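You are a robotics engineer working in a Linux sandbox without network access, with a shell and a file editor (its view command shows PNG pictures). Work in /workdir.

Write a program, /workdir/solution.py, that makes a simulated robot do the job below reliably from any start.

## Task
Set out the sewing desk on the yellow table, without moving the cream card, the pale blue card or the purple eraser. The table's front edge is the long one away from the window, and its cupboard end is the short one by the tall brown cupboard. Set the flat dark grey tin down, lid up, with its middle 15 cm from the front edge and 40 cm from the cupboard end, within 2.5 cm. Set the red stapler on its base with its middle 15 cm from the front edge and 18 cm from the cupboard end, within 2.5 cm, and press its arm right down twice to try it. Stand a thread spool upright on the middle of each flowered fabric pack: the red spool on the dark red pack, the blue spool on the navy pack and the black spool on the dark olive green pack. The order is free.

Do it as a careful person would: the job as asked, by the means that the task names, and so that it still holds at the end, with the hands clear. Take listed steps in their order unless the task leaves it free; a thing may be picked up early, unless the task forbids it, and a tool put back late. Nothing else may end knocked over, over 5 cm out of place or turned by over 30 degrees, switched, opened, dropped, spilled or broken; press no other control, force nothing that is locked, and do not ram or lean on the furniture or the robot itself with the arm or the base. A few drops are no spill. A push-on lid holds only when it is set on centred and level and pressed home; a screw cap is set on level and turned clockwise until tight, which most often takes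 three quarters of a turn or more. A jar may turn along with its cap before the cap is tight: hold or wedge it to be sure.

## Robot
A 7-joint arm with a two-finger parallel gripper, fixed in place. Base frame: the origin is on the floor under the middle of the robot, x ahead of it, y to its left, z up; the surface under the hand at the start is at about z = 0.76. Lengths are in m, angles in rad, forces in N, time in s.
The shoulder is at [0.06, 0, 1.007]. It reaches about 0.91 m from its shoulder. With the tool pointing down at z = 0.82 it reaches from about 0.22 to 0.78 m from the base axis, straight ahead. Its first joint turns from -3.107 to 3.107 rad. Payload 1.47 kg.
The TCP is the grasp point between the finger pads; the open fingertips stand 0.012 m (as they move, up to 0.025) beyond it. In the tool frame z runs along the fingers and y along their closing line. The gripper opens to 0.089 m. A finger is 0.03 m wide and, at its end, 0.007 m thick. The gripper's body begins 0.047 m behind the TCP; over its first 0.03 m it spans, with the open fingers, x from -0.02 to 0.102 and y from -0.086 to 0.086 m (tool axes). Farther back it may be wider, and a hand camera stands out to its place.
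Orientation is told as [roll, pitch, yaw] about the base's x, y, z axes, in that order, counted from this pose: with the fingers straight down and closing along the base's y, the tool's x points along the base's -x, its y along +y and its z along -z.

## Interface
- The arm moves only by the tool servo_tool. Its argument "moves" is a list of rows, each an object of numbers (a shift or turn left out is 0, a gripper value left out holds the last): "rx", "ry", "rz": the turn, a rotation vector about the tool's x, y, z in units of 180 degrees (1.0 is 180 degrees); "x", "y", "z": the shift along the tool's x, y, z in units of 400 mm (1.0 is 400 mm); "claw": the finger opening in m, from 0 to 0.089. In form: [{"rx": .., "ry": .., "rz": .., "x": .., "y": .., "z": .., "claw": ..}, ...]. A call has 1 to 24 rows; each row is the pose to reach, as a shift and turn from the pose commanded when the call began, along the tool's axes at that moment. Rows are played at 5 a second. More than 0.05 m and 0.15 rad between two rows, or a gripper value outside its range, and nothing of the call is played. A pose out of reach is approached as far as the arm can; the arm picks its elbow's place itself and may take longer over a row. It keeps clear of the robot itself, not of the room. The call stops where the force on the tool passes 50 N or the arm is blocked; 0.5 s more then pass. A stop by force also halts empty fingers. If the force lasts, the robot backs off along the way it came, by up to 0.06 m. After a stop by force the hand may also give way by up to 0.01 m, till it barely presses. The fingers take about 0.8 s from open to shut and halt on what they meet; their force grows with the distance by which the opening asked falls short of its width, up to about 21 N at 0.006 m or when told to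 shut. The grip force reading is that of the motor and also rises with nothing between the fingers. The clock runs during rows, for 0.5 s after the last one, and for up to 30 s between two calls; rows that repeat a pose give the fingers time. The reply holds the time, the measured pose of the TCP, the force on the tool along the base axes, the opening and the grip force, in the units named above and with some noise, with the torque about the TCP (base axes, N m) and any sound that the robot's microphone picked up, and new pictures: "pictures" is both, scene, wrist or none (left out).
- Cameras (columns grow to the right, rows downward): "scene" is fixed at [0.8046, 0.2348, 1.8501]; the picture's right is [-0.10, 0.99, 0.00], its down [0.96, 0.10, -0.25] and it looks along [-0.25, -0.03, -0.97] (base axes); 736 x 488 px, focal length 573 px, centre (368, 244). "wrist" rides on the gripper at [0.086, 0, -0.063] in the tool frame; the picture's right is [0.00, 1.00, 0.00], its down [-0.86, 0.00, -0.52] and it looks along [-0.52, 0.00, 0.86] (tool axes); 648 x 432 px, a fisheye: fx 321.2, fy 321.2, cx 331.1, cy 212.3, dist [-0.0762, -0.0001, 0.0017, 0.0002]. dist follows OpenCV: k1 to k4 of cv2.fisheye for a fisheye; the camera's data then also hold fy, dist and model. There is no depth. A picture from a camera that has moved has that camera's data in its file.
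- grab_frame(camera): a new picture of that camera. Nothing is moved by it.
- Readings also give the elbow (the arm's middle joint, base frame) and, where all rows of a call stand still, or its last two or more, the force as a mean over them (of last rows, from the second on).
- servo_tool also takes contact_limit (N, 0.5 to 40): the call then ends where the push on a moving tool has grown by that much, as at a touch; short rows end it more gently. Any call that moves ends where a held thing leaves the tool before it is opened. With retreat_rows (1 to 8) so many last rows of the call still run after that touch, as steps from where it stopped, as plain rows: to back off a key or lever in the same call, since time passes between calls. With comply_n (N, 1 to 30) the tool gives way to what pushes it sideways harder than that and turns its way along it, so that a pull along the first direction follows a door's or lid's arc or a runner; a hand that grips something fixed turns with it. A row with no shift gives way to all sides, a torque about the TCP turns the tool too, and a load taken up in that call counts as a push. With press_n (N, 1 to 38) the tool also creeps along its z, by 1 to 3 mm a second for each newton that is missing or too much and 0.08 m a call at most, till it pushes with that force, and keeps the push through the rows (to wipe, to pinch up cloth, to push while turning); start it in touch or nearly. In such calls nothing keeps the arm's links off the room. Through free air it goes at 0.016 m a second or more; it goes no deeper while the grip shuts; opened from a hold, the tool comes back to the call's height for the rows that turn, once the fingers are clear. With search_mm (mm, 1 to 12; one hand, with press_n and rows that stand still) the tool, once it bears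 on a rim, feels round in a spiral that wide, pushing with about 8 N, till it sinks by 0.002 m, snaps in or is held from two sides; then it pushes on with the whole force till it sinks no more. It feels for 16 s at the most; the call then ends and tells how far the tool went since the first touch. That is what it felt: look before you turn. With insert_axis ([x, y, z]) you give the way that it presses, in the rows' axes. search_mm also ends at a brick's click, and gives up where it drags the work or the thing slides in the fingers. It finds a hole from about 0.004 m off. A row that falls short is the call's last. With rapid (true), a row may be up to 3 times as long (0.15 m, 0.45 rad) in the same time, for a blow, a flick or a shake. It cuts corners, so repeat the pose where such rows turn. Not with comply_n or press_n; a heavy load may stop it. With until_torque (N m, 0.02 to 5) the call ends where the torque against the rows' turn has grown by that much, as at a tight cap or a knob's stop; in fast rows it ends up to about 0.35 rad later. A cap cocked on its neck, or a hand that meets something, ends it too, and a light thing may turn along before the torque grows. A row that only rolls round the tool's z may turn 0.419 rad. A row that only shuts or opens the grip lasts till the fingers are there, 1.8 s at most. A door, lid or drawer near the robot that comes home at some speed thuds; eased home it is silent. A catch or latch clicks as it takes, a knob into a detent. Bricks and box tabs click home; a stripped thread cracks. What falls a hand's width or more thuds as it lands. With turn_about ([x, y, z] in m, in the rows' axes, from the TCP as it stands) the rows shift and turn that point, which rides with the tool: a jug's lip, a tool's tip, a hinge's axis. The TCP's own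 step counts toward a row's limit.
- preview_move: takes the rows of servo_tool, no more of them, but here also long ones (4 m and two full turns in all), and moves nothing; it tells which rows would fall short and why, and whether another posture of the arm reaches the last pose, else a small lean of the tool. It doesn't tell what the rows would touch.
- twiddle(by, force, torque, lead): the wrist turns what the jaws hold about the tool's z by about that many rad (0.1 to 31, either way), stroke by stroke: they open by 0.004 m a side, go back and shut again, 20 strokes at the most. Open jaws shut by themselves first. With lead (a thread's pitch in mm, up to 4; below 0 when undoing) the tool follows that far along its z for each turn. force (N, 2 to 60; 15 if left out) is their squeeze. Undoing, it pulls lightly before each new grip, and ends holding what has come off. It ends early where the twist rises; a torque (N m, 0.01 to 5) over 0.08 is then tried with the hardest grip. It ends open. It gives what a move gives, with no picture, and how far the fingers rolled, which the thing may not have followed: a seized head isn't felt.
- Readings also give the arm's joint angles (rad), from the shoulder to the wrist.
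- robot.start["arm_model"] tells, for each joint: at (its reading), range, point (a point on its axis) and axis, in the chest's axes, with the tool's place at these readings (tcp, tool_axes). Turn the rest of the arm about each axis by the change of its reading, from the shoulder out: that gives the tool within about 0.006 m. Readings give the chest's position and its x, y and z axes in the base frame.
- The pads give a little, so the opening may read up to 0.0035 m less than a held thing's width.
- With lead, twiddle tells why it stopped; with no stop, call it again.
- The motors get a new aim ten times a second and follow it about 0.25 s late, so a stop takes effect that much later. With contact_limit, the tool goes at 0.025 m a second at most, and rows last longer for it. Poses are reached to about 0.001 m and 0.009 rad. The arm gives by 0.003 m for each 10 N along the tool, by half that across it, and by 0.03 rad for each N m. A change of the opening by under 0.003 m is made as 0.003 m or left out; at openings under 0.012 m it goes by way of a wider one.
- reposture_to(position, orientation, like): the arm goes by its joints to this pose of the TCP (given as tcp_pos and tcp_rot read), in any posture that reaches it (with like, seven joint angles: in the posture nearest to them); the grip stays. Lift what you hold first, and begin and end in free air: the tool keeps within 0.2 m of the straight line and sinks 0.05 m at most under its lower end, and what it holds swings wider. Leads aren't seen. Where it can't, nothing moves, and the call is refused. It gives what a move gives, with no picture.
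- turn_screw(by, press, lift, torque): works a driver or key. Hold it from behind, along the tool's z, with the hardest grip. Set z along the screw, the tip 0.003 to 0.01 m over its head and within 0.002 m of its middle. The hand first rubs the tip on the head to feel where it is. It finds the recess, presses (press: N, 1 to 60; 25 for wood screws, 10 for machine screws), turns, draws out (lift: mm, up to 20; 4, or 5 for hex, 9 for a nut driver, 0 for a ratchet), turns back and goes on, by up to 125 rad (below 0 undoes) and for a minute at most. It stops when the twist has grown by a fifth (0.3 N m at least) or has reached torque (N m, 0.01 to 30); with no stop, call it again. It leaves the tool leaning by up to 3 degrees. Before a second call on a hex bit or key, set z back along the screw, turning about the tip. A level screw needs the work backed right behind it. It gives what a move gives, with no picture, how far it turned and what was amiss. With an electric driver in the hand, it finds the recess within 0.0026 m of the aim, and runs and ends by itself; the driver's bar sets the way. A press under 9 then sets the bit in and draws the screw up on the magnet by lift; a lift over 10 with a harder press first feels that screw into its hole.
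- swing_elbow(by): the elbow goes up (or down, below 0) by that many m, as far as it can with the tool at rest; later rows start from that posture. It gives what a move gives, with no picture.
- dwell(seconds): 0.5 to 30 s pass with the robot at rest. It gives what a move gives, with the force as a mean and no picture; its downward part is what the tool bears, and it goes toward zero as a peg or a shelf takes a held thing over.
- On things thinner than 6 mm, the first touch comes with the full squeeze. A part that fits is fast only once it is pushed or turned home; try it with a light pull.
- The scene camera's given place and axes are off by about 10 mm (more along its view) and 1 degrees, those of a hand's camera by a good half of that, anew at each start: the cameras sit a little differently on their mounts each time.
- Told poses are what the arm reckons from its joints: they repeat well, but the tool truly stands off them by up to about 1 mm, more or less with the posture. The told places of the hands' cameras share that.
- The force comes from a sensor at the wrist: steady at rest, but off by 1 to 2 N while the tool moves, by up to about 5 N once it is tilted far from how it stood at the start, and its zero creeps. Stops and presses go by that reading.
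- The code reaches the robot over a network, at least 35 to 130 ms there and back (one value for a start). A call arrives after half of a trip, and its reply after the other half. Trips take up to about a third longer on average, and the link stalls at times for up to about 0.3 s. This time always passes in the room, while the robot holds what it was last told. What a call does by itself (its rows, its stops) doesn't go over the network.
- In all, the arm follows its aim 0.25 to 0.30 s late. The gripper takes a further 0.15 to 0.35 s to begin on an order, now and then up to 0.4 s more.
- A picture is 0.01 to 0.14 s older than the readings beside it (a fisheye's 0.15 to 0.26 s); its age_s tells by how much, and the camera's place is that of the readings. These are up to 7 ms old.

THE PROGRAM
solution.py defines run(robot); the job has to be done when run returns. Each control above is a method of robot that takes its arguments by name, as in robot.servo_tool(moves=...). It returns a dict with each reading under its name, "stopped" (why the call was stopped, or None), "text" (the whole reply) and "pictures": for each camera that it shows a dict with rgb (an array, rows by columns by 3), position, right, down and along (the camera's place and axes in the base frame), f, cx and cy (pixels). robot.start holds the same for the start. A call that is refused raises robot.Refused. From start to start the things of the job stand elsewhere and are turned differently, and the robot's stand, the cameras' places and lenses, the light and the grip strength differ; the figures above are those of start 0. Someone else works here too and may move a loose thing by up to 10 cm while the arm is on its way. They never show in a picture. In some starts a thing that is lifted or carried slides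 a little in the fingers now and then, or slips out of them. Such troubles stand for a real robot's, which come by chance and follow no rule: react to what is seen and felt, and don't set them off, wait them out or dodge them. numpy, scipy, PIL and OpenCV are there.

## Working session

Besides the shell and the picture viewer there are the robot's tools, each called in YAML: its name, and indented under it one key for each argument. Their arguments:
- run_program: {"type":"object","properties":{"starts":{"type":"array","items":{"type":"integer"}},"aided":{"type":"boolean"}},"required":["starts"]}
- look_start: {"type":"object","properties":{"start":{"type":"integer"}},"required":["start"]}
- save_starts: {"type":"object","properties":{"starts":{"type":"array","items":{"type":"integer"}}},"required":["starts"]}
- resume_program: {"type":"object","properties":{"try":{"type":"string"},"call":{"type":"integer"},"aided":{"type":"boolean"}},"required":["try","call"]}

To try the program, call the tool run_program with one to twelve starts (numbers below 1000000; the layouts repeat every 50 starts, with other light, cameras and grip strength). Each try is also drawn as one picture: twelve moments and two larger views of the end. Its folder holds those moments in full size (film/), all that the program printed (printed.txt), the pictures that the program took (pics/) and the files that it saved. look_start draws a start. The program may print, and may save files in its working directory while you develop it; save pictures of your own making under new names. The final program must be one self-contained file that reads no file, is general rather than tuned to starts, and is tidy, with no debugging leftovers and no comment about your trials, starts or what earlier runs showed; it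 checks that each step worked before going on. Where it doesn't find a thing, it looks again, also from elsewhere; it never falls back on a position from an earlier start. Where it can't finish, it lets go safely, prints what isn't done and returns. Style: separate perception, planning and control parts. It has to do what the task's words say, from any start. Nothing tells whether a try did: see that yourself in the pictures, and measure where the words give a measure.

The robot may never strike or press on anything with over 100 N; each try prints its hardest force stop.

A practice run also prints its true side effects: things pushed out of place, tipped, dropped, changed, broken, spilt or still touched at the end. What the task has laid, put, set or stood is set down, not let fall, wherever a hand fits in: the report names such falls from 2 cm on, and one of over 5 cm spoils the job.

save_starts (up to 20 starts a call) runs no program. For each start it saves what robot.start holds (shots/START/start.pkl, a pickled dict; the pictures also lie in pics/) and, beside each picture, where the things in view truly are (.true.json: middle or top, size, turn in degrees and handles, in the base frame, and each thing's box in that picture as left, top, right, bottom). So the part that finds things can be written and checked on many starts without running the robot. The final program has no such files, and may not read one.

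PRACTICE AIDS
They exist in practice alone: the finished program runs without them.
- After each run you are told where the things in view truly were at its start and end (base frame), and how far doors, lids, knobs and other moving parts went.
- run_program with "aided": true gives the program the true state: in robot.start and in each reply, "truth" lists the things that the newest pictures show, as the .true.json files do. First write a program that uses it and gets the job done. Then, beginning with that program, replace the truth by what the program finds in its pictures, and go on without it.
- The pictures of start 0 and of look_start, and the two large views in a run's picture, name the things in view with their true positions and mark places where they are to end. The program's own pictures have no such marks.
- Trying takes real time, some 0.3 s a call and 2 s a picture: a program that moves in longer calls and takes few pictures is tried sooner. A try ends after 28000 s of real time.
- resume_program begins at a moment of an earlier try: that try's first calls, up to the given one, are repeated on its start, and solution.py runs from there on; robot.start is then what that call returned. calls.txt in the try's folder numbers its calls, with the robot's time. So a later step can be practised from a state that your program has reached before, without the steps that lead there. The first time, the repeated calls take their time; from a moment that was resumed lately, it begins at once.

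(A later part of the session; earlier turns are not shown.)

```bash
cd /workdir && cat parts/a_head.py parts/b_view.py
```

```text
"""Sets out the sewing desk: the tin, the stapler (tried twice) and three spools on their fabric packs.

Parts: geometry, perception (pictures -> things), planning (things -> poses and paths),
control (poses -> robot calls) and the job that ties them together. Base frame, metres, radians.
"""
import itertools
from collections import Counter
from contextlib import suppress
from dataclasses import dataclass, replace
from functools import cached_property, partial

import cv2
import numpy as np
from scipy import ndimage
from scipy.optimize import least_squares
from scipy.spatial.transform import Rotation

TABLE_Z = 0.76
SHOULDER = np.array([0.06, 0.0, 1.007])
UP = np.array([0.0, 0.0, 1.0])


# ======================================================================================
# Geometry
# ======================================================================================

FINGERS_DOWN = np.diag([-1.0, 1.0, -1.0])


def wrap(angle):
    return (angle + np.pi) % (2 * np.pi) - np.pi


def unit(vector):
    return vector / (np.linalg.norm(vector, axis=-1, keepdims=True) + 1e-12)


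def direction(angle):
    return np.array([np.cos(angle), np.sin(angle), 0.0])


def bearing(vector):
    return float(np.arctan2(vector[1], vector[0]))


def at_height(point, z):
    return np.array([point[0], point[1], z])


def gap(a, b):
    """Distance between two points as seen from above."""
    return float(np.hypot(a[0] - b[0], a[1] - b[1]))


def turn(rotation_vector):
    return cv2.Rodrigues(np.asarray(rotation_vector, float))[0]


@dataclass(frozen=True)
class Pose:
    """A tool pose. The hand camera is on the side of `heading`; a positive `tilt` points the
    fingers that way and raises the camera; `lean` tips the tool along its closing line."""
    point: np.ndarray
    heading: float
    tilt: float = 0.0
    lean: float = 0.0

    @staticmethod
    def read(reading):
        roll, pitch, yaw = reading["tcp_rot"]
        return Pose(np.array(reading["tcp_pos"], float), wrap(yaw + np.pi), pitch, roll)

    @property
    def angles(self):
        return [float(self.lean), float(self.tilt), float(wrap(self.heading - np.pi))]

    @cached_property
    def axes(self):
        return Rotation.from_euler("xyz", self.angles).as_matrix() @ FINGERS_DOWN

    @property
    def twist(self):
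        """Heading counted from straight outwards; the last joint cannot pass through +-pi."""
        return wrap(self.heading - bearing(self.point))

    def to_base(self, points):
        return self.point + np.asarray(points, float) @ self.axes.T

    def at(self, point):
        return Pose(np.asarray(point, float), self.heading, self.tilt, self.lean)

    def raised(self, height):
        return self.at(self.point + height * UP)

    def backed(self, distance):
        return self.at(self.point - distance * self.axes[:, 2])

    def rows_to(self, other):
        """How many rows it takes at full speed to get to the other pose."""
        swing = np.hypot(self.toward(other, 1.0).heading - self.heading,
                         abs(other.tilt - self.tilt) + abs(other.lean - self.lean))
        return max(np.linalg.norm(other.point - self.point) / 0.045, swing / 0.135)

    def toward(self, other, share):
        point = self.point + share * (other.point - self.point)
        span = self.twist - other.twist - wrap(bearing(other.point) - bearing(self.point))
        return Pose(point, self.heading - share * span,
                    self.tilt + share * (other.tilt - self.tilt),
                    self.lean + share * (other.lean - self.lean))


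class Joints:
    """The arm's kinematics. The arm follows the tool with the least motion of its joints."""

    def __init__(self, start):
        model, chest = start["arm_model"], np.array(start["chest axes"], float)
        self.zero, (self.low, self.high) = np.array(model["at"]), np.array(model["range"]).T
        self.points = start["chest position"] + np.vstack([model["point"], model["tcp"]]) @ chest
        self.axes = unit(np.vstack([model["axis"], model["tool_axes"]])) @ chest

    def place(self, angles):
        """A point on each joint and the TCP; each joint's axis and the tool's three."""
        points, axes = self.points.copy(), self.axes.copy()
        for k in reversed(range(7)):
            rotation = turn(axes[k] * (angles[k] - self.zero[k])).T
            points[k + 1:] = points[k] + (points[k + 1:] - points[k]) @ rotation
            axes[k + 1:] = axes[k + 1:] @ rotation
        return points, axes

    def toward(self, angles, pose):
        """The angles after one step to the pose, and how far off the tool was before it."""
        points, axes = self.place(angles)
        error = np.append(pose.point - points[7], cv2.Rodrigues(pose.axes @ axes[7:])[0])
        jacobian = np.hstack([np.cross(axes[:7], points[7] - points[:7]), axes[:7]])
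        step = jacobian @ np.linalg.solve(jacobian.T @ jacobian + 1e-4 * np.eye(6), error)
        return angles + step * 0.25 / max(np.abs(step).max(), 0.25), np.linalg.norm(error[:3])

    def fresh(self, pose):
        """The angles for a pose near the robot, with the elbow up and the wrist unwound."""
        angles = np.array([bearing(pose.point), -0.8, 0.0, 2.3, 0.0, 1.2, -pose.twist])
        for _ in range(15):
            angles, _ = self.toward(angles, pose)
        return angles


@dataclass(frozen=True)
class Table:
    """The table's frame: u runs in from the front edge, v along it from the cupboard end."""
    corner: np.ndarray
    angle: float

    @cached_property
    def axes(self):
        return np.array([direction(self.angle), direction(self.angle + np.pi / 2), UP])

    def to_base(self, uvh):
        return self.corner + np.asarray(uvh, float) @ self.axes

    def from_base(self, points):
        return (np.asarray(points, float) - self.corner) @ self.axes.T

    def grid(self, u_range, v_range, step, height=0.0):
        u, v = np.meshgrid(np.arange(*u_range, step), np.arange(*v_range, step), indexing="ij")
        return self.to_base(np.stack([u, v, np.full_like(u, height)], -1))


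def block(x, y, z):
    """The corners of a box that spans the given ranges."""
    return np.array(list(itertools.product(x, y, z)), float)


def fingertip_reach(opening):
    """How far the fingertips stand beyond the TCP."""
    return float(np.interp(opening, [0.0, 0.03, 0.06, 0.07, 0.089], [0.0245, 0.0248, 0.021, 0.018, 0.012]))


def finger_parts(opening):
    """Convex parts of both fingers in the tool frame."""
    tip, pad = fingertip_reach(opening), opening / 2
    finger = np.vstack([block((-0.015, 0.015), (pad, pad + 0.007), [tip]),
                        block((-0.015, 0.015), (pad, pad + 0.018), [tip - 0.042])])
    knuckle = np.vstack([block((-0.016, 0.016), (pad, pad + 0.018), [tip - 0.04]),
                         block((-0.02, 0.02), (pad - 0.004, pad + 0.04), (tip - 0.056, -0.06))])
    return [part * [1, side, 1] for part in (finger, knuckle) for side in (1, -1)]

# ======================================================================================
# Perception: pictures, the table and the cameras' true mounting
# ======================================================================================

CLOTH_TINT = np.array([-0.135, -0.77])      # log(G/R) and log(B/G) of the cloth in white light
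SHADES = HIDDEN, CLOTH, WHITE, GREY, DIM, RED, PINK, BLUE, PURPLE, OTHER, MAROON = range(11)
CLOTH_OVERHANG = 0.0025                     # the hem stands this far out from the front edge
WORK_U, WORK_V = (-0.04, 0.72), (-0.04, 1.12)


def tint_of(rgb):
    logs = np.log(rgb + 2.0)
    return np.stack([logs[..., 1] - logs[..., 0], logs[..., 2] - logs[..., 1]], -1)


def shades_of(tint, light, clipped):
    """Sorts pixels by their tint and by their light, which is about 1.15 on the cloth."""
    green, blue = tint[..., 0], tint[..., 1]
    off_green, off_blue = np.abs(green - CLOTH_TINT[0]), np.abs(blue - CLOTH_TINT[1])
    neutral = (-0.15 < green) & (green < 0.08) & (-0.27 < blue) & (blue < 0.1)
    red, pink = green < 0.4 * np.minimum(blue, 0) - 0.3, (green < -0.1) & (blue > -0.25)
    rules = {
        CLOTH: (off_green < np.where(clipped, 0.16, 0.075)) & (off_blue < 0.32) & (light > 0.52),
        WHITE: neutral & (light > 0.85),
        GREY: neutral,
        PURPLE: (green < -0.1) & (blue > 0.2),
        BLUE: (green > -0.1) & (blue > 0.08) & (light < 0.9),
        MAROON: (red | pink) & (light < 0.62),
        RED: red,
        PINK: pink,
        DIM: (green > -0.35) & (light <= 0.52),
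    }
    return np.select(list(rules.values()), list(rules), OTHER).astype(np.uint8)


def disc(radius):
    return cv2.getStructuringElement(cv2.MORPH_ELLIPSE, (2 * radius + 1,) * 2)


def morph(mask, operation, radius):
    return cv2.morphologyEx(mask.astype(np.uint8), operation, disc(radius)) > 0


class View:
    """A picture with its camera model, its colours balanced and scaled on the cloth."""

    def __init__(self, picture, mount_error=np.zeros(6)):
        self.told_place = np.array(picture["position"], float)
        left, _, right = np.linalg.svd(np.array([picture[k] for k in ("right", "down", "along")], float).T)
        self.told_axes = left @ right
        self.focal = np.array([picture["f"], picture.get("fy", picture["f"])], float)
        self.centre = np.array([picture["cx"], picture["cy"]], float)
        self.fisheye = picture.get("model") == "fisheye"
        self.distortion = np.append(np.asarray(picture["dist"], float)[::-1], 1.0) if self.fisheye else None
        self.remount(mount_error)
        self._balance(np.asarray(picture["rgb"], np.float32))

    def remount(self, error):
        self.place = self.told_place + self.told_axes @ error[:3]
        self.axes = self.told_axes @ turn(error[3:])

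    def _balance(self, rgb):
        smooth = cv2.GaussianBlur(rgb, (0, 0), 0.8)
        tint = tint_of(smooth)
        cloth_tint, cloth = CLOTH_TINT, np.ones(rgb.shape[:2], bool)
        for spread in ((0.25, 0.3), (0.1, 0.2), (0.05, 0.15)):
            near = (np.abs(tint - cloth_tint) < spread).all(-1) & (smooth[..., 1] > 50)
            if near.sum() > 500:
                cloth, cloth_tint = near, np.median(tint[near], axis=0)
        cast = cloth_tint - CLOTH_TINT
        gains = np.exp([cast[0], 0.0, -cast[1]]) / np.median(smooth[..., 1][cloth])
        self.colour = (rgb * gains).astype(np.float32)
        self.shades = shades_of(tint - cast, (smooth * gains).max(-1), smooth[..., 0] > 245)
        self.size = np.array(rgb.shape[1::-1])
        if self.fisheye:
            rows, cols = np.indices(rgb.shape[:2])
            self.shades[np.hypot(cols - self.centre[0], rows - self.centre[1]) > 0.97 * self.focal[0]] = HIDDEN

    @property
    def cloth(self):
        return self.shades == CLOTH

    def hide(self, points, margin=3):
        """Marks what lies behind the convex hull of the points as not seen."""
        hull = cv2.convexHull(np.round(self.project(points)).astype(np.int32))
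        cv2.fillConvexPoly(self.shades, hull, HIDDEN)
        cv2.polylines(self.shades, [hull], True, HIDDEN, 2 * margin)

    def hide_robot(self, tool, opening, elbow):
        for part in finger_parts(opening):
            self.hide(tool.to_base(part), 8 if self.fisheye else 3)
        if self.fisheye:
            self.shades[int(self.centre[1] + 0.56 * self.focal[1]):] = HIDDEN
            return
        ball = 0.075 * unit(block((-1, 0, 1), (-1, 0, 1), (-1, 0, 1)))
        joints = [SHOULDER, elbow, tool.to_base([0, 0, -0.25]), tool.to_base([0.02, 0, -0.09])]
        for a, b in zip(joints, joints[1:]):
            self.hide(np.vstack([a + ball, b + ball]))

    def project(self, points):
        local = (points - self.place) @ self.axes
        if not self.fisheye:
            return self.centre + self.focal * local[..., :2] / np.maximum(local[..., 2:], 1e-3)
        radius = np.hypot(local[..., 0], local[..., 1]) + 1e-12
        angle = np.arctan2(radius, local[..., 2])
        bent = angle * np.polyval(self.distortion, np.minimum(angle, 1.6) ** 2)
        return self.centre + self.focal * local[..., :2] * (bent / radius)[..., None]

    def rays(self, pixels):
        flat = (np.asarray(pixels, float) - self.centre) / self.focal
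        if not self.fisheye:
            return unit(np.concatenate([flat, np.ones_like(flat[..., :1])], -1)) @ self.axes.T
        bent = np.linalg.norm(flat, axis=-1, keepdims=True) + 1e-12
        angle = bent
        for _ in range(6):
            angle = bent / np.polyval(self.distortion, angle ** 2)
        return np.concatenate([flat * np.sin(angle) / bent, np.cos(angle)], -1) @ self.axes.T

    def ground(self, pixels, z=TABLE_Z):
        rays = self.rays(pixels)
        return self.place + rays * ((z - self.place[2]) / np.minimum(rays[..., 2:], -0.05))

    def sample(self, image, points):
        """Values of `image` where the points show; zero outside the picture."""
        pixels = self.project(points).astype(np.float32)
        rows = pixels.reshape(-1, pixels.shape[-2], 2)
        values = cv2.remap(image.astype(np.float32, copy=False), rows, None, cv2.INTER_LINEAR)
        return values.reshape(pixels.shape[:-1] + image.shape[2:])

    def shades_at(self, points):
        pixels = self.project(points).astype(np.float32)
        rows = pixels.reshape(-1, pixels.shape[-2], 2)
        return cv2.remap(self.shades, rows, None, cv2.INTER_NEAREST).reshape(pixels.shape[:-1])

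    def steepness(self, points):
        """Sine of the angle at which the camera looks down on the points."""
        return unit(self.place - points)[..., 2]


def outline_of_cloth(view):
    """Points on the table's plane where the cloth ends within the picture."""
    cloth = morph(view.cloth, cv2.MORPH_OPEN, 3)
    contours = cv2.findContours(cloth.astype(np.uint8), cv2.RETR_EXTERNAL, cv2.CHAIN_APPROX_NONE)[0]
    pixels = [c[:, 0] for c in contours if cv2.contourArea(c) > 0.02 * cloth.size]
    if not pixels:
        return np.empty((0, 3))
    pixels = np.concatenate(pixels)
    points = view.ground(pixels[((pixels > 2) & (pixels < view.size - 3)).all(1)])
    return points[view.steepness(points) > 0.55]


def find_table(views):
    """The front edge is the straight bound of the cloth that faces the robot; seen from
    there, the cupboard end is the bound to the right. None if either doesn't show."""
    points = np.concatenate([outline_of_cloth(view) for view in views])
    if len(points) < 200:
        return None

    def bound(angle):
        depth = points @ direction(angle)
        counts, edges = np.histogram(depth, depth.min() + np.arange(0, 0.08, 0.004))
        counts = np.convolve(counts, [1, 1, 1], "same")
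        return edges[counts.argmax()] + 0.002, counts.max()

    fits = [(angle, *bound(angle), *bound(angle + np.pi / 2)) for angle in np.radians(np.arange(-90, 90, 0.5))]
    fits = [fit for fit in fits if fit[1] > 0.05 and fit[2] > 80 and fit[4] > 30]
    if not fits:
        return None
    angle, front, _, end, _ = max(fits, key=lambda fit: fit[2] + fit[4])
    return Table(front * direction(angle) + end * direction(angle + np.pi / 2) + TABLE_Z * UP, angle)


def edge_points(view, table, across):
    """Places (u, v) on the front edge (across=0) or the cupboard end (across=1)."""
    along = np.arange(0.05, (0.95, 0.32)[across], 0.004)
    offsets = np.arange(-0.035, 0.035, 0.0005)
    uvh = np.zeros((len(along), len(offsets), 3))
    uvh[..., across], uvh[..., 1 - across] = offsets, along[:, None]
    points = table.to_base(uvh)
    cloth = view.sample(view.cloth, points) > 0.5
    light = view.sample(view.colour[..., 1], points)
    inward = table.from_base(view.place)[across]
    found = []
    for row, steep in enumerate(view.steepness(points[:, len(offsets) // 2])):
        first = cloth[row].argmax()
        if steep < 0.7 or inward < 0 or not 12 < first < len(offsets) - 24 or not cloth[row, first:first + 24].all():
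            continue
        profile = light[row, first - 12:first + 12]
        outer, inner = profile[:4].mean(), profile[-6:].mean()
        if outer > 0.6 * inner:
            continue
        rise = np.clip((profile - outer) / (inner - outer), 0, 1)
        place = np.empty(2)
        place[across], place[1 - across] = offsets[first + 12] - 0.0005 * (rise.sum() + 0.5), along[row]
        found.append(place)
    return np.reshape(found, (-1, 2))


def refine_table(table, views):
    """Fits the two edges to calibrated close views. None if they show too little of one."""
    front, end = (np.concatenate([edge_points(view, table, k) for view in views]) for k in (0, 1))
    if len(front) < 60 or len(end) < 20:
        return None

    def misfit(x):
        return np.concatenate([front[:, 0] + x[2] * front[:, 1] - x[0], end[:, 1] - x[2] * end[:, 0] - x[1]])

    u, v, angle = least_squares(misfit, [np.median(front[:, 0]), np.median(end[:, 1]), 0.0],
                                loss="soft_l1", f_scale=0.0005).x
    return Table(table.to_base([u + CLOTH_OVERHANG, v, 0.0]), table.angle + angle)


def weave_matches(views, table, reach):
    """Pixel pairs that show the same spot of the cloth's weave in two views."""
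    step, half = 0.0015, 16
    grid = table.grid(WORK_U, WORK_V, step)
    weaves, bare = [], []
    for view in views:
        light = np.log(view.sample(view.colour[..., :2].sum(-1), grid) + 0.05)
        weaves.append(cv2.GaussianBlur(light, (0, 0), 1.0) - cv2.GaussianBlur(light, (0, 0), 4.0))
        cloth = view.sample(view.cloth, grid) * (view.steepness(grid) > 0.62)
        bare.append(cv2.blur(cloth.astype(np.float32), (2 * half + 8,) * 2) > 0.98)

    def peak(a, b, c):
        return 0.5 * (a - c) / (a - 2 * b + c - 1e-9)

    matches, wide = [], half + reach
    spots = list(itertools.product(*(range(wide, n - wide - 1, 24) for n in grid.shape[:2])))
    for i, j in itertools.combinations(range(len(views)), 2):
        here, there = [], []
        for a, b in spots:
            if not (bare[i][a, b] and bare[j][a, b]):
                continue
            scores = cv2.matchTemplate(weaves[j][a - wide:a + wide + 1, b - wide:b + wide + 1],
                                       weaves[i][a - half:a + half + 1, b - half:b + half + 1], cv2.TM_CCOEFF_NORMED)
            row, col = np.unravel_index(scores.argmax(), scores.shape)
            if scores[row, col] > 0.55 and 0 < min(row, col) and max(row, col) < 2 * reach:
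                shift = [row - reach + peak(*scores[row - 1:row + 2, col]),
                         col - reach + peak(*scores[row, col - 1:col + 2]), 0.0]
                here.append(grid[a, b])
                there.append(grid[a, b] + step * np.array(shift) @ table.axes)
        if here:
            matches.append((i, j, views[i].project(np.array(here)), views[j].project(np.array(there))))
    return matches


def calibrate(views, table):
    """Finds how both cameras truly sit, so that all views agree on the cloth, and corrects the views."""
    errors = np.zeros(12)
    likely = np.array([0.006] * 3 + [0.01] * 3 + [0.012] * 3 + [0.02] * 3)

    def remount(x):
        for view in views:
            view.remount(x[:6] if view.fisheye else x[6:])

    for reach in (26, 5):
        matches = weave_matches(views, table, reach)

        def misfit(x):
            remount(x)
            return np.concatenate([1000 * (views[i].ground(a) - views[j].ground(b))[:, :2].ravel()
                                   for i, j, a, b in matches] + [x / likely])

        errors = least_squares(misfit, errors, loss="soft_l1", f_scale=0.5, x_scale=0.01).x
        remount(errors)
    return {"wrist": errors[:6], "scene": errors[6:]}
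```

```bash
cd /workdir && cat parts/c_things.py
```

```text
# ======================================================================================
# Perception: the things, found by laying their shapes over the pictures
# ======================================================================================

SPOOL_RADIUS, SPOOL_HEIGHT = 0.014, 0.043


def oblong(x_range, y_range):
    return block(x_range, y_range, [0])[[0, 1, 3, 2], :2]


def circle(radius):
    return np.array([radius * direction(angle)[:2] for angle in np.linspace(0, 2 * np.pi, 16, endpoint=False)])


def prism(outline, *heights):
    """Points round a convex outline at the given heights, close enough to follow a fisheye's curves."""
    outline = np.asarray(outline, float)
    rim = np.vstack([np.linspace(a, b, int(gap(a, b) / 0.03) + 1, endpoint=False)
                     for a, b in zip(outline, np.roll(outline, -1, axis=0))])
    return np.vstack([np.column_stack([rim, np.full(len(rim), z)]) for z in heights])


@dataclass(frozen=True)
class Part:
    """A convex piece of a shape, with the shades that it shows and those that it may show."""
    points: np.ndarray
    weight: float
    shows: tuple
    may_show: tuple = ()

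    @property
    def main(self):
        return self.weight >= 0.3 and bool(self.shows)

    @cached_property
    def liking(self):
        liking = np.full(len(SHADES), -1.0)
        liking[[HIDDEN, *self.may_show]], liking[list(self.shows)] = 0.0, 1.0
        return liking


def all_but(*shades):
    return tuple(shade for shade in SHADES if shade not in shades)


def surround(points, margin, weight=0.35):
    """The band round a thing, where the cloth should show again."""
    return Part(points + margin * np.sign(points - points.mean(0)) * [1, 1, 0], weight, (CLOTH,), (OTHER, WHITE))


@dataclass(frozen=True, eq=False)
class Shape:
    """The surround, then the parts from the lowest up, about the middle of the foot; x is the long way."""
    name: str
    parts: list
    top: float
    turns: float = 2 * np.pi
    lying: bool = False
    believable: float = 0.3     # the agreement with the pictures from which a fit is believed

    @cached_property
    def points(self):
        return np.vstack([part.points for part in self.parts[1:]])

    @cached_property
    def extent(self):
        """Half the length, half the width and the height that the thing may take up."""
        return np.abs(self.points).max(0) + (0.012 if "pack" in self.name else 0.001)


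def tin_shape():
    tin = np.vstack([prism(oblong((-0.06, 0.06), (-0.0285, 0.0285)), 0.0),
                     prism(oblong((-0.063, 0.063), (-0.032, 0.032)), 0.024, 0.033)])
    return Shape("tin", [surround(tin, 0.009, 0.5), Part(tin, 0.5, (GREY, DIM), (WHITE, OTHER))], 0.033, np.pi)


def stapler_shape():
    """The head, which is the higher end, is at +x."""
    sections = [(0.065, 0.014, 0.043, 0.055), (0.05, 0.0175, 0.041, 0.054),
                (0.0, 0.0175, 0.034, 0.051), (-0.07, 0.014, 0.025, 0.0405)]
    arm = np.vstack([block([x], (-half, half), (low, high)) for x, half, low, high in sections])
    base = prism(oblong((-0.074, 0.074), (-0.018, 0.018)), 0.0, 0.008)
    return Shape("stapler", [surround(np.vstack([base, arm]), 0.008, 0.2),
                             Part(np.vstack([base, arm]), 0.25, (GREY, DIM), all_but(RED)),
                             Part(arm, 0.55, (RED, PINK, MAROON), (WHITE, GREY))], 0.048)


def eraser_shape():
    rubber = prism(oblong((-0.03, 0.03), (-0.01, 0.01)), 0.0, 0.012)
    sleeve = prism(oblong((-0.03, 0.009), (-0.01, 0.01)), 0.0, 0.012)
    return Shape("eraser", [surround(rubber, 0.008, 0.2),
                            Part(rubber, 0.25, (WHITE,), (GREY, OTHER, PINK)),
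                            Part(sleeve, 0.55, (PURPLE,), (PINK, WHITE, GREY, RED, MAROON, OTHER))], 0.012)


def spool_shapes(name, thread):
    """A spool that stands and one that lies. Its head is the end with the hole, and lies at +x."""
    def drum(radius, *heights):
        return prism(circle(radius), *heights)

    def laid(points):
        return np.column_stack([points[:, 2] - SPOOL_HEIGHT / 2, points[:, 1], points[:, 0] + SPOOL_RADIUS])

    foot, reel, head = drum(0.0135, 0.0, 0.003), drum(0.0115, 0.003, 0.04), drum(0.0135, 0.04, SPOOL_HEIGHT)
    pale, dull, not_white = (OTHER, PINK), (OTHER, GREY, DIM, PINK, WHITE), all_but(WHITE)
    standing = [Part(drum(0.021, SPOOL_HEIGHT), 0.5, (), not_white),
                Part(foot, 0.05, (WHITE, GREY), (*pale, DIM)),
                Part(reel, 0.35, thread, dull),
                Part(head, 0.5, (WHITE,), (*pale, GREY)),
                Part(drum(0.0025, SPOOL_HEIGHT), 0.1, all_but(HIDDEN, CLOTH, WHITE), (WHITE,))]
    lying = [Part(laid(drum(0.021, -0.008, 0.051)), 0.5, (), not_white),
             Part(laid(foot), 0.3, (WHITE,), pale),
             Part(laid(reel), 0.5, thread, dull),
             Part(laid(head), 0.3, (WHITE,), pale)]
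    return [Shape(name, standing, SPOOL_HEIGHT, 0.0), Shape(name, lying, SPOOL_RADIUS, np.pi, lying=True)]


def close_up(shape):
    """The shape as it looks from close by, where a lying spool's ends take on the cloth's colour."""
    if not shape.lying:
        return shape
    return replace(shape, parts=[Part(part.points, 0.25, (WHITE, OTHER), (CLOTH, GREY, PINK))
                                 if part.shows == (WHITE,) else part for part in shape.parts])


def pack_shape(name, outline, label, shade):
    """The folded fabric and the price label, in mm from the middle of the clear sleeve."""
    fabric = prism(np.array(outline) / 1000, 0.008)
    return Shape(name, [surround(fabric, 0.008, 0.3),
                        Part(fabric, 0.55, (shade,), all_but(CLOTH)),
                        Part(prism(oblong(*label) / 1000, 0.008), 0.15, (WHITE,), (OTHER, GREY, BLUE, PINK))],
                 0.008, believable=0.18)


SHAPES = {
    "tin": [tin_shape()],
    "stapler": [stapler_shape()],
    "eraser": [eraser_shape()],
    "red spool": spool_shapes("red spool", (RED, MAROON)),
    "blue spool": spool_shapes("blue spool", (BLUE,)),
    "black spool": spool_shapes("black spool", (DIM, GREY)),
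    "red pack": [pack_shape("red pack", [(-50, 63), (33, 58), (45, -66), (-43, -65)],
                            ((-23, 6), (24, 52)), MAROON)],
    "navy pack": [pack_shape("navy pack", [(-60, 57), (54, 58), (66, -42), (63, -74), (-45, -62), (-59, -9)],
                             ((-39, -9), (27, 46)), BLUE)],
    "olive pack": [pack_shape("olive pack", [(-57, 9), (6, 29), (58, 25), (56, -62), (-44, -62)],
                              ((-33, -5), (-27, -4)), DIM)],
}


@dataclass(frozen=True)
class Thing:
    """A shape at a place, which is the middle of its foot. A positive pitch raises its +x end."""
    shape: Shape
    place: np.ndarray
    yaw: float = 0.0
    pitch: float = 0.0

    @cached_property
    def axes(self):
        return turn(self.yaw * UP) @ turn([0.0, -self.pitch, 0.0])

    def to_base(self, points):
        return self.place + np.asarray(points, float) @ self.axes.T

    def from_base(self, points):
        return (np.asarray(points, float) - self.place) @ self.axes

    @property
    def points(self):
        return self.to_base(self.shape.points)

    def distance(self, points):
        """How far the points are from the box round the thing; below 0 inside it."""
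        local = self.from_base(points)
        beyond = np.concatenate([np.abs(local[..., :2]), local[..., 2:]], -1) - self.shape.extent
        return np.linalg.norm(np.maximum(beyond, 0), axis=-1) + np.minimum(beyond.max(-1), 0)

    def shifted(self, change):
        return Thing(self.shape, self.place + change[:3], self.yaw + change[3], self.pitch + change[4])

    def end_for_end(self):
        return Thing(self.shape, self.place, self.yaw + np.pi, -self.pitch)


def overlay(thing, view):
    """Counts, part by part, the pixels of each shade that the thing would cover."""
    parts = thing.shape.parts
    pixels = view.project(thing.to_base(np.vstack([part.points for part in parts]))).clip(-300, 1100)
    low, high = np.floor(pixels.min(0)).astype(int), np.ceil(pixels.max(0)).astype(int) + 1
    canvas = np.zeros((high - low)[::-1], np.uint8)
    corners = np.round((pixels - low) * 16).astype(np.int32)
    pieces = list(enumerate(np.split(corners, np.cumsum([len(part.points) for part in parts])[:-1]), 1))
    if thing.shape.lying and thing.from_base(view.place)[0] < 0:
        pieces[1:] = pieces[:0:-1]
    for number, piece in pieces:
        cv2.fillConvexPoly(canvas, cv2.convexHull(piece), number * len(SHADES), shift=4)
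    first, last = np.clip(low, 0, view.size), np.clip(high, 0, view.size)
    (x0, y0), (x1, y1) = first - low, last - low
    if (last > first).all():
        canvas[y0:y1, x0:x1] += view.shades[first[1]:last[1], first[0]:last[0]]
    counts = np.bincount(canvas.ravel(), minlength=(len(parts) + 1) * len(SHADES))
    return counts.reshape(-1, len(SHADES))[1:]


def seen_share(thing, view):
    if view.steepness(thing.place) < 0.45 and gap(view.place, thing.place) > 0.15:
        return 0.0
    counts = overlay(thing, view)[1:].sum(0)
    return 1.0 - counts[HIDDEN] / max(counts.sum(), 1)


def has_left(thing, view):
    """Whether the view shows bare cloth where the thing is believed to be."""
    counts = overlay(thing, view)[1:].sum(0)
    return view.steepness(thing.place) > 0.6 and counts[CLOTH] > 0.2 * counts.sum()


def likeness(thing, views):
    """A measure that is highest where the thing lies right over its pictures."""
    shares = sum(counts / max(counts.sum(), 1) for counts in (overlay(thing, view) for view in views)) / len(views)
    return sum(part.weight * part.liking @ share / (share.sum() + 0.002)
               for part, share in zip(thing.shape.parts, shares))


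def agreement(thing, views):
    """How well the pictures bear the thing out, from -1 to 1: the weighted mean over its parts,
    but not much more than the worst of the main parts. A part of which little shows counts less."""
    counts = sum(overlay(thing, view) for view in views)
    mean, weights, worst = 0.0, 1e-6, 1.0
    for part, own in zip(thing.shape.parts, counts):
        seen = own.sum() - own[HIDDEN]
        score = part.liking @ own / max(seen, 1)
        sure = min(seen / (0.12 * counts.sum() + 1 if part.main else 1), 1.0)
        mean += sure * part.weight * score
        weights += sure * part.weight * bool(part.shows)
        if part.main:
            worst = min(worst, 1 - sure * (1 - score))
    return min(mean / weights, worst + 0.1)


def fit(thing, views, heights=None, least_seen=0.6):
    """Shifts and turns the thing till it agrees best with the views that show it; `heights` is
    the range in which its foot may rise or sink. Returns it with its agreement."""
    views = [view for view in views if seen_share(thing, view) > least_seen]
    if not views:
        return thing, -1.0
    along_x, along_y, _, yawing, pitching = np.eye(5)
    moves, radius = [along_x, along_y], np.abs(thing.shape.points[:, :2]).max()
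    if thing.shape.turns:
        moves.append(yawing / radius)
    if heights:
        sight = np.mean([(view.place - thing.place) / (view.place - thing.place)[2] for view in views], axis=0)
        moves.append(np.append(sight, [0.0, 0.0]))
    if heights and thing.shape.lying:
        moves.append(pitching / radius - SPOOL_RADIUS / radius * np.append(-thing.axes[:, 0], [0.0, 0.0]))
    best, step = likeness(thing, views), 0.004
    for _ in range(40):
        before = best
        for move, sign in itertools.product(moves, (1, -1)):
            trial = thing.shifted(sign * step * move)
            if heights and not heights[0] <= trial.place[2] <= heights[1]:
                continue
            score = likeness(trial, views)
            if score > best:
                thing, best = trial, score
        if best == before:
            step /= 2
            if step < 0.0004:
                break
    return thing, agreement(thing, views)


def shows_hole(spool, view):
    """Whether a spot near the middle of a lying spool's +x end is darker than all round it."""
    steps = np.arange(-0.005, 0.0051, 0.0005)
    spots = block([SPOOL_HEIGHT / 2], steps, SPOOL_RADIUS + steps)[:, None]
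    light = np.log(cv2.GaussianBlur(view.colour[..., :2].sum(-1), (0, 0), 0.8) + 0.02)
    core, ring = (view.sample(light, spool.to_base(spots + np.insert(circle(radius), 0, 0.0, axis=1)))
                  for radius in (0.001, 0.0055))
    return (ring.min(1) - core.mean(1)).max() > 0.08


class Plan:
    """The table from above: how often the views show each shade at a spot and a height."""
    STEP = 0.003

    def __init__(self, table, views):
        self.table, self.views, self.layers = table, views, {}

    def layer(self, height):
        if height not in self.layers:
            grid = self.table.grid(WORK_U, WORK_V, self.STEP, height)
            votes = sum(np.eye(len(SHADES), dtype=np.float32)[view.shades_at(grid) * (view.steepness(grid) > 0.5)]
                        for view in self.views)
            self.layers[height] = votes / (votes[..., 1:].sum(-1, keepdims=True) + 0.2)
        return self.layers[height]

    def spots(self):
        return self.table.grid(WORK_U, WORK_V, self.STEP)

    def on_cloth(self, shape):
        """Spots on the table with a fair share of bare cloth round such a shape."""
        width = int((2 * np.abs(shape.points[:, :2]).max() + 0.05) / self.STEP)
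        inside = (self.table.from_base(self.spots())[..., :2] > 0).all(-1)
        return inside & (cv2.blur(self.layer(0.0)[..., CLOTH], (width, width)) > 0.2)

    def around(self, points, radius):
        near = np.zeros(self.spots().shape[:2], bool)
        for point in points:
            near |= np.linalg.norm((self.spots() - point)[..., :2], axis=-1) < radius
        return near

    def proposals(self, shape, foot, region, count):
        """The places in the region and the turns at which the shape's view from above matches best."""
        layer = self.layer(round(foot + shape.top, 3))
        likes = [layer @ part.liking.astype(np.float32) for part in shape.parts]
        half = int(max(np.linalg.norm(part.points[:, :2], axis=1).max() for part in shape.parts) / self.STEP) + 1
        yaws = np.arange(0, shape.turns or 0.1, np.pi / 12)
        scores = np.zeros((len(yaws), *layer.shape[:2]), np.float32)
        for score, yaw in zip(scores, yaws):
            canvas = np.zeros((2 * half + 1,) * 2, np.uint8)
            for number, part in enumerate(shape.parts, 1):
                cells = Thing(shape, np.zeros(3), yaw).to_base(part.points)[:, 1::-1] / self.STEP + half
                cv2.fillConvexPoly(canvas, cv2.convexHull(np.round(cells).astype(np.int32)), number)
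            worst = 1.0
            for number, (part, like) in enumerate(zip(shape.parts, likes), 1):
                kernel = np.float32(canvas == number)
                if kernel.sum() > 8:
                    match = cv2.filter2D(like, -1, kernel / kernel.sum(), borderType=cv2.BORDER_CONSTANT)
                    score += part.weight * match
                    worst = np.minimum(worst, match) if part.main else worst
            score += np.minimum(worst, 0.25)
        best, found = np.where(region, scores.max(0), -9.0), []
        while len(found) < count and best.max() > -9.0:
            row, col = np.unravel_index(best.argmax(), best.shape)
            place = self.table.to_base([WORK_U[0] + row * self.STEP, WORK_V[0] + col * self.STEP, foot])
            found.append(Thing(shape, place, self.table.angle + yaws[scores[:, row, col].argmax()]))
            cv2.circle(best, (int(col), int(row)), 8, -9.0, -1)
        return found


def heights_of(shape):
    """The range of heights at which the foot of such a thing may rest."""
    if "spool" in shape.name:
        return TABLE_Z - 0.001, TABLE_Z + 0.03
    return (TABLE_Z - 0.004, TABLE_Z + 0.01) if "pack" in shape.name else None


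def candidates(name, plan, supports=(), believed=None):
    """The best fits of a thing anywhere on the table, each with its agreement. A spool is also
    sought higher up, round the `supports`."""
    rough = [believed] if believed else []
    for shape in SHAPES[name]:
        if "spool" in name:
            rough += plan.proposals(shape, 0.0, plan.on_cloth(shape), 5)
            rough += plan.proposals(shape, 0.014, plan.around(supports, 0.09), 5)
        else:
            rough += plan.proposals(shape, 0.0, plan.on_cloth(shape), 3)
    if name == "stapler":
        rough += [thing.end_for_end() for thing in rough]
    views = plan.views
    rough.sort(key=lambda thing: -agreement(thing, [v for v in views if seen_share(thing, v) > 0.6] or views))
    return [fit(thing, views, heights=heights_of(thing.shape)) for thing in rough[:4]]


def clash(one, other):
    """Whether two things are too near for both to be there. Any thing may stand on a pack."""
    packs = ["pack" in thing.shape.name for thing in (one, other)]
    if any(packs):
        return all(packs) and gap(one.place, other.place) < 0.04
    return min(one.distance(other.place), other.distance(one.place)) < 0.005


def find_things(plan, believed, near=()):
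    """All known things that the views show, by name. Each spot goes to the thing that fits it best.
    A spool may stand on a pack, or on anything flat `near` the given points."""
    found = {}

    def settle(names, supports=()):
        fits = [each for name in names for each in candidates(name, plan, supports, believed.get(name))]
        for thing, score in sorted(fits, key=lambda each: -each[1]):
            if score > thing.shape.believable and not any(clash(thing, other) for other in found.values()):
                found.setdefault(thing.shape.name, thing)

    settle([name for name in SHAPES if "spool" not in name])
    packs = [thing.place for name, thing in found.items() if "pack" in name]
    settle([name for name in SHAPES if "spool" in name], [*packs, *near, plan.table.corner])
    return found


# ======================================================================================
# Perception: whatever else stands on the table
# ======================================================================================

def silhouette(points, view):
    mask = np.zeros(view.shades.shape, np.uint8)
    corners = np.round(view.project(points).clip(-300, 1100)).astype(np.int32)
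    return cv2.fillConvexPoly(mask, cv2.convexHull(corners), 1) > 0


def clear_pixels(view, things):
    """Pixels that show the cloth or one of the known things, with nothing in front."""
    known, whole = np.zeros((2, *view.shades.shape), bool)
    for thing in things:
        if view.steepness(thing.place) > 0.3:
            outline = silhouette(thing.to_base(thing.shape.parts[0].points), view) | silhouette(thing.points, view)
            known |= outline
            if "pack" not in thing.shape.name and agreement(thing, [view]) > thing.shape.believable:
                whole |= outline & (view.shades != HIDDEN)
    known = morph(known, cv2.MORPH_DILATE, 3)
    dark = np.isin(view.shades, (DIM, RED, MAROON, BLUE, PURPLE))
    clear = view.cloth | whole | (known & dark)
    glints = known & ~morph(morph(~clear, cv2.MORPH_OPEN, 3), cv2.MORPH_DILATE, 2)
    clear = morph(clear | glints, cv2.MORPH_OPEN, 2)
    patches, count = ndimage.label(~clear & (view.shades != HIDDEN))
    explained = ndimage.mean(known, patches, np.arange(count + 1)) > 0.6
    specks = np.bincount(patches.ravel()) < 40
    return clear | (patches > 0) & (specks[patches] | explained[patches] & known)


class Clutter:
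    """The space over the table through which no view sees clearly: all that is not a known thing."""
    STEP, HEIGHT, FLAT, OVERHANG = 0.008, 0.32, 0.012, 10

    def __init__(self, table, views, things):
        self.table = table
        clears = [clear_pixels(view, things) for view in views]
        floor = table.grid(WORK_U, WORK_V, self.STEP)
        self.covered = ~self._seen_through(views, clears, floor)
        self.covered[table.from_base(floor)[..., 0] < 0.004] = False
        flat = self._flat_patches(views, clears, floor)
        clears = [morph(clear, cv2.MORPH_ERODE, 3 if view.fisheye else 2) for view, clear in zip(views, clears)]
        standing = self.covered & ~flat
        reach = morph(standing, cv2.MORPH_DILATE, self.OVERHANG)
        layers = []
        for height in np.arange(0, self.HEIGHT, self.STEP):
            held_up = ndimage.binary_dilation(standing, np.ones((3, 3))) & reach
            standing = held_up & ~self._seen_through(views, clears, floor + height * UP)
            layers.append(standing | (flat & (height <= self.FLAT)))
        self.filled = np.stack(layers, -1)
        self.distances = ndimage.distance_transform_edt(np.pad(~self.filled, [(0, 0), (0, 0), (0, 20)],
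                                                               constant_values=True)) * self.STEP

    @staticmethod
    def _seen_through(views, clears, points):
        return np.any([view.sample(clear, points) > 0.5 for view, clear in zip(views, clears)], axis=0)

    def _flat_patches(self, views, clears, floor):
        """Patches, such as cards, that hide no cloth round them from any side. Marks them as clear."""
        patches, count = ndimage.label(self.covered)
        flat = np.zeros_like(self.covered)
        for patch in (patches == number for number in range(1, count + 1)):
            band = morph(patch, cv2.MORPH_DILATE, 3) & ~morph(self.covered, cv2.MORPH_DILATE, 1)
            band = floor[band & (self.table.from_base(floor)[..., 0] > 0.004)][None]
            if not band.size or patch.sum() * self.STEP ** 2 > 0.035:
                continue
            shares = {}
            for index, (view, clear) in enumerate(zip(views, clears)):
                if (view.shades_at(band) != HIDDEN).mean() > 0.9 and view.steepness(band).mean() > 0.55:
                    shares[index] = view.sample(clear | (view.shades == HIDDEN), band).mean()
            if len(shares) >= 2 and np.percentile(list(shares.values()), 25) > 0.8:
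                flat |= patch
                for index in (index for index, share in shares.items() if share > 0.8):
                    clears[index] |= silhouette(floor[morph(patch, cv2.MORPH_DILATE, 1)], views[index])
        return flat

    def distance(self, points):
        cells = (self.table.from_base(points) - [WORK_U[0], WORK_V[0], 0.0]) / self.STEP
        outside = np.maximum(-cells[..., 0], 0) * self.STEP
        return outside + ndimage.map_coordinates(self.distances, np.moveaxis(cells, -1, 0), order=1, mode="nearest")


@dataclass
class Scene:
    """What is believed to be on the table."""
    table: Table
    things: dict
    clutter: Clutter

    def distance(self, points, but):
        """How far the points are from the nearest known thing, leaving out those named."""
        return np.min([np.ones(points.shape[:-1])]
                      + [thing.distance(points) for name, thing in self.things.items() if name not in but], axis=0)


def read_scene(table, views, believed, near):
    things = find_things(Plan(table, views), believed, near)
    return Scene(table, things, Clutter(table, views, list(things.values())))
```

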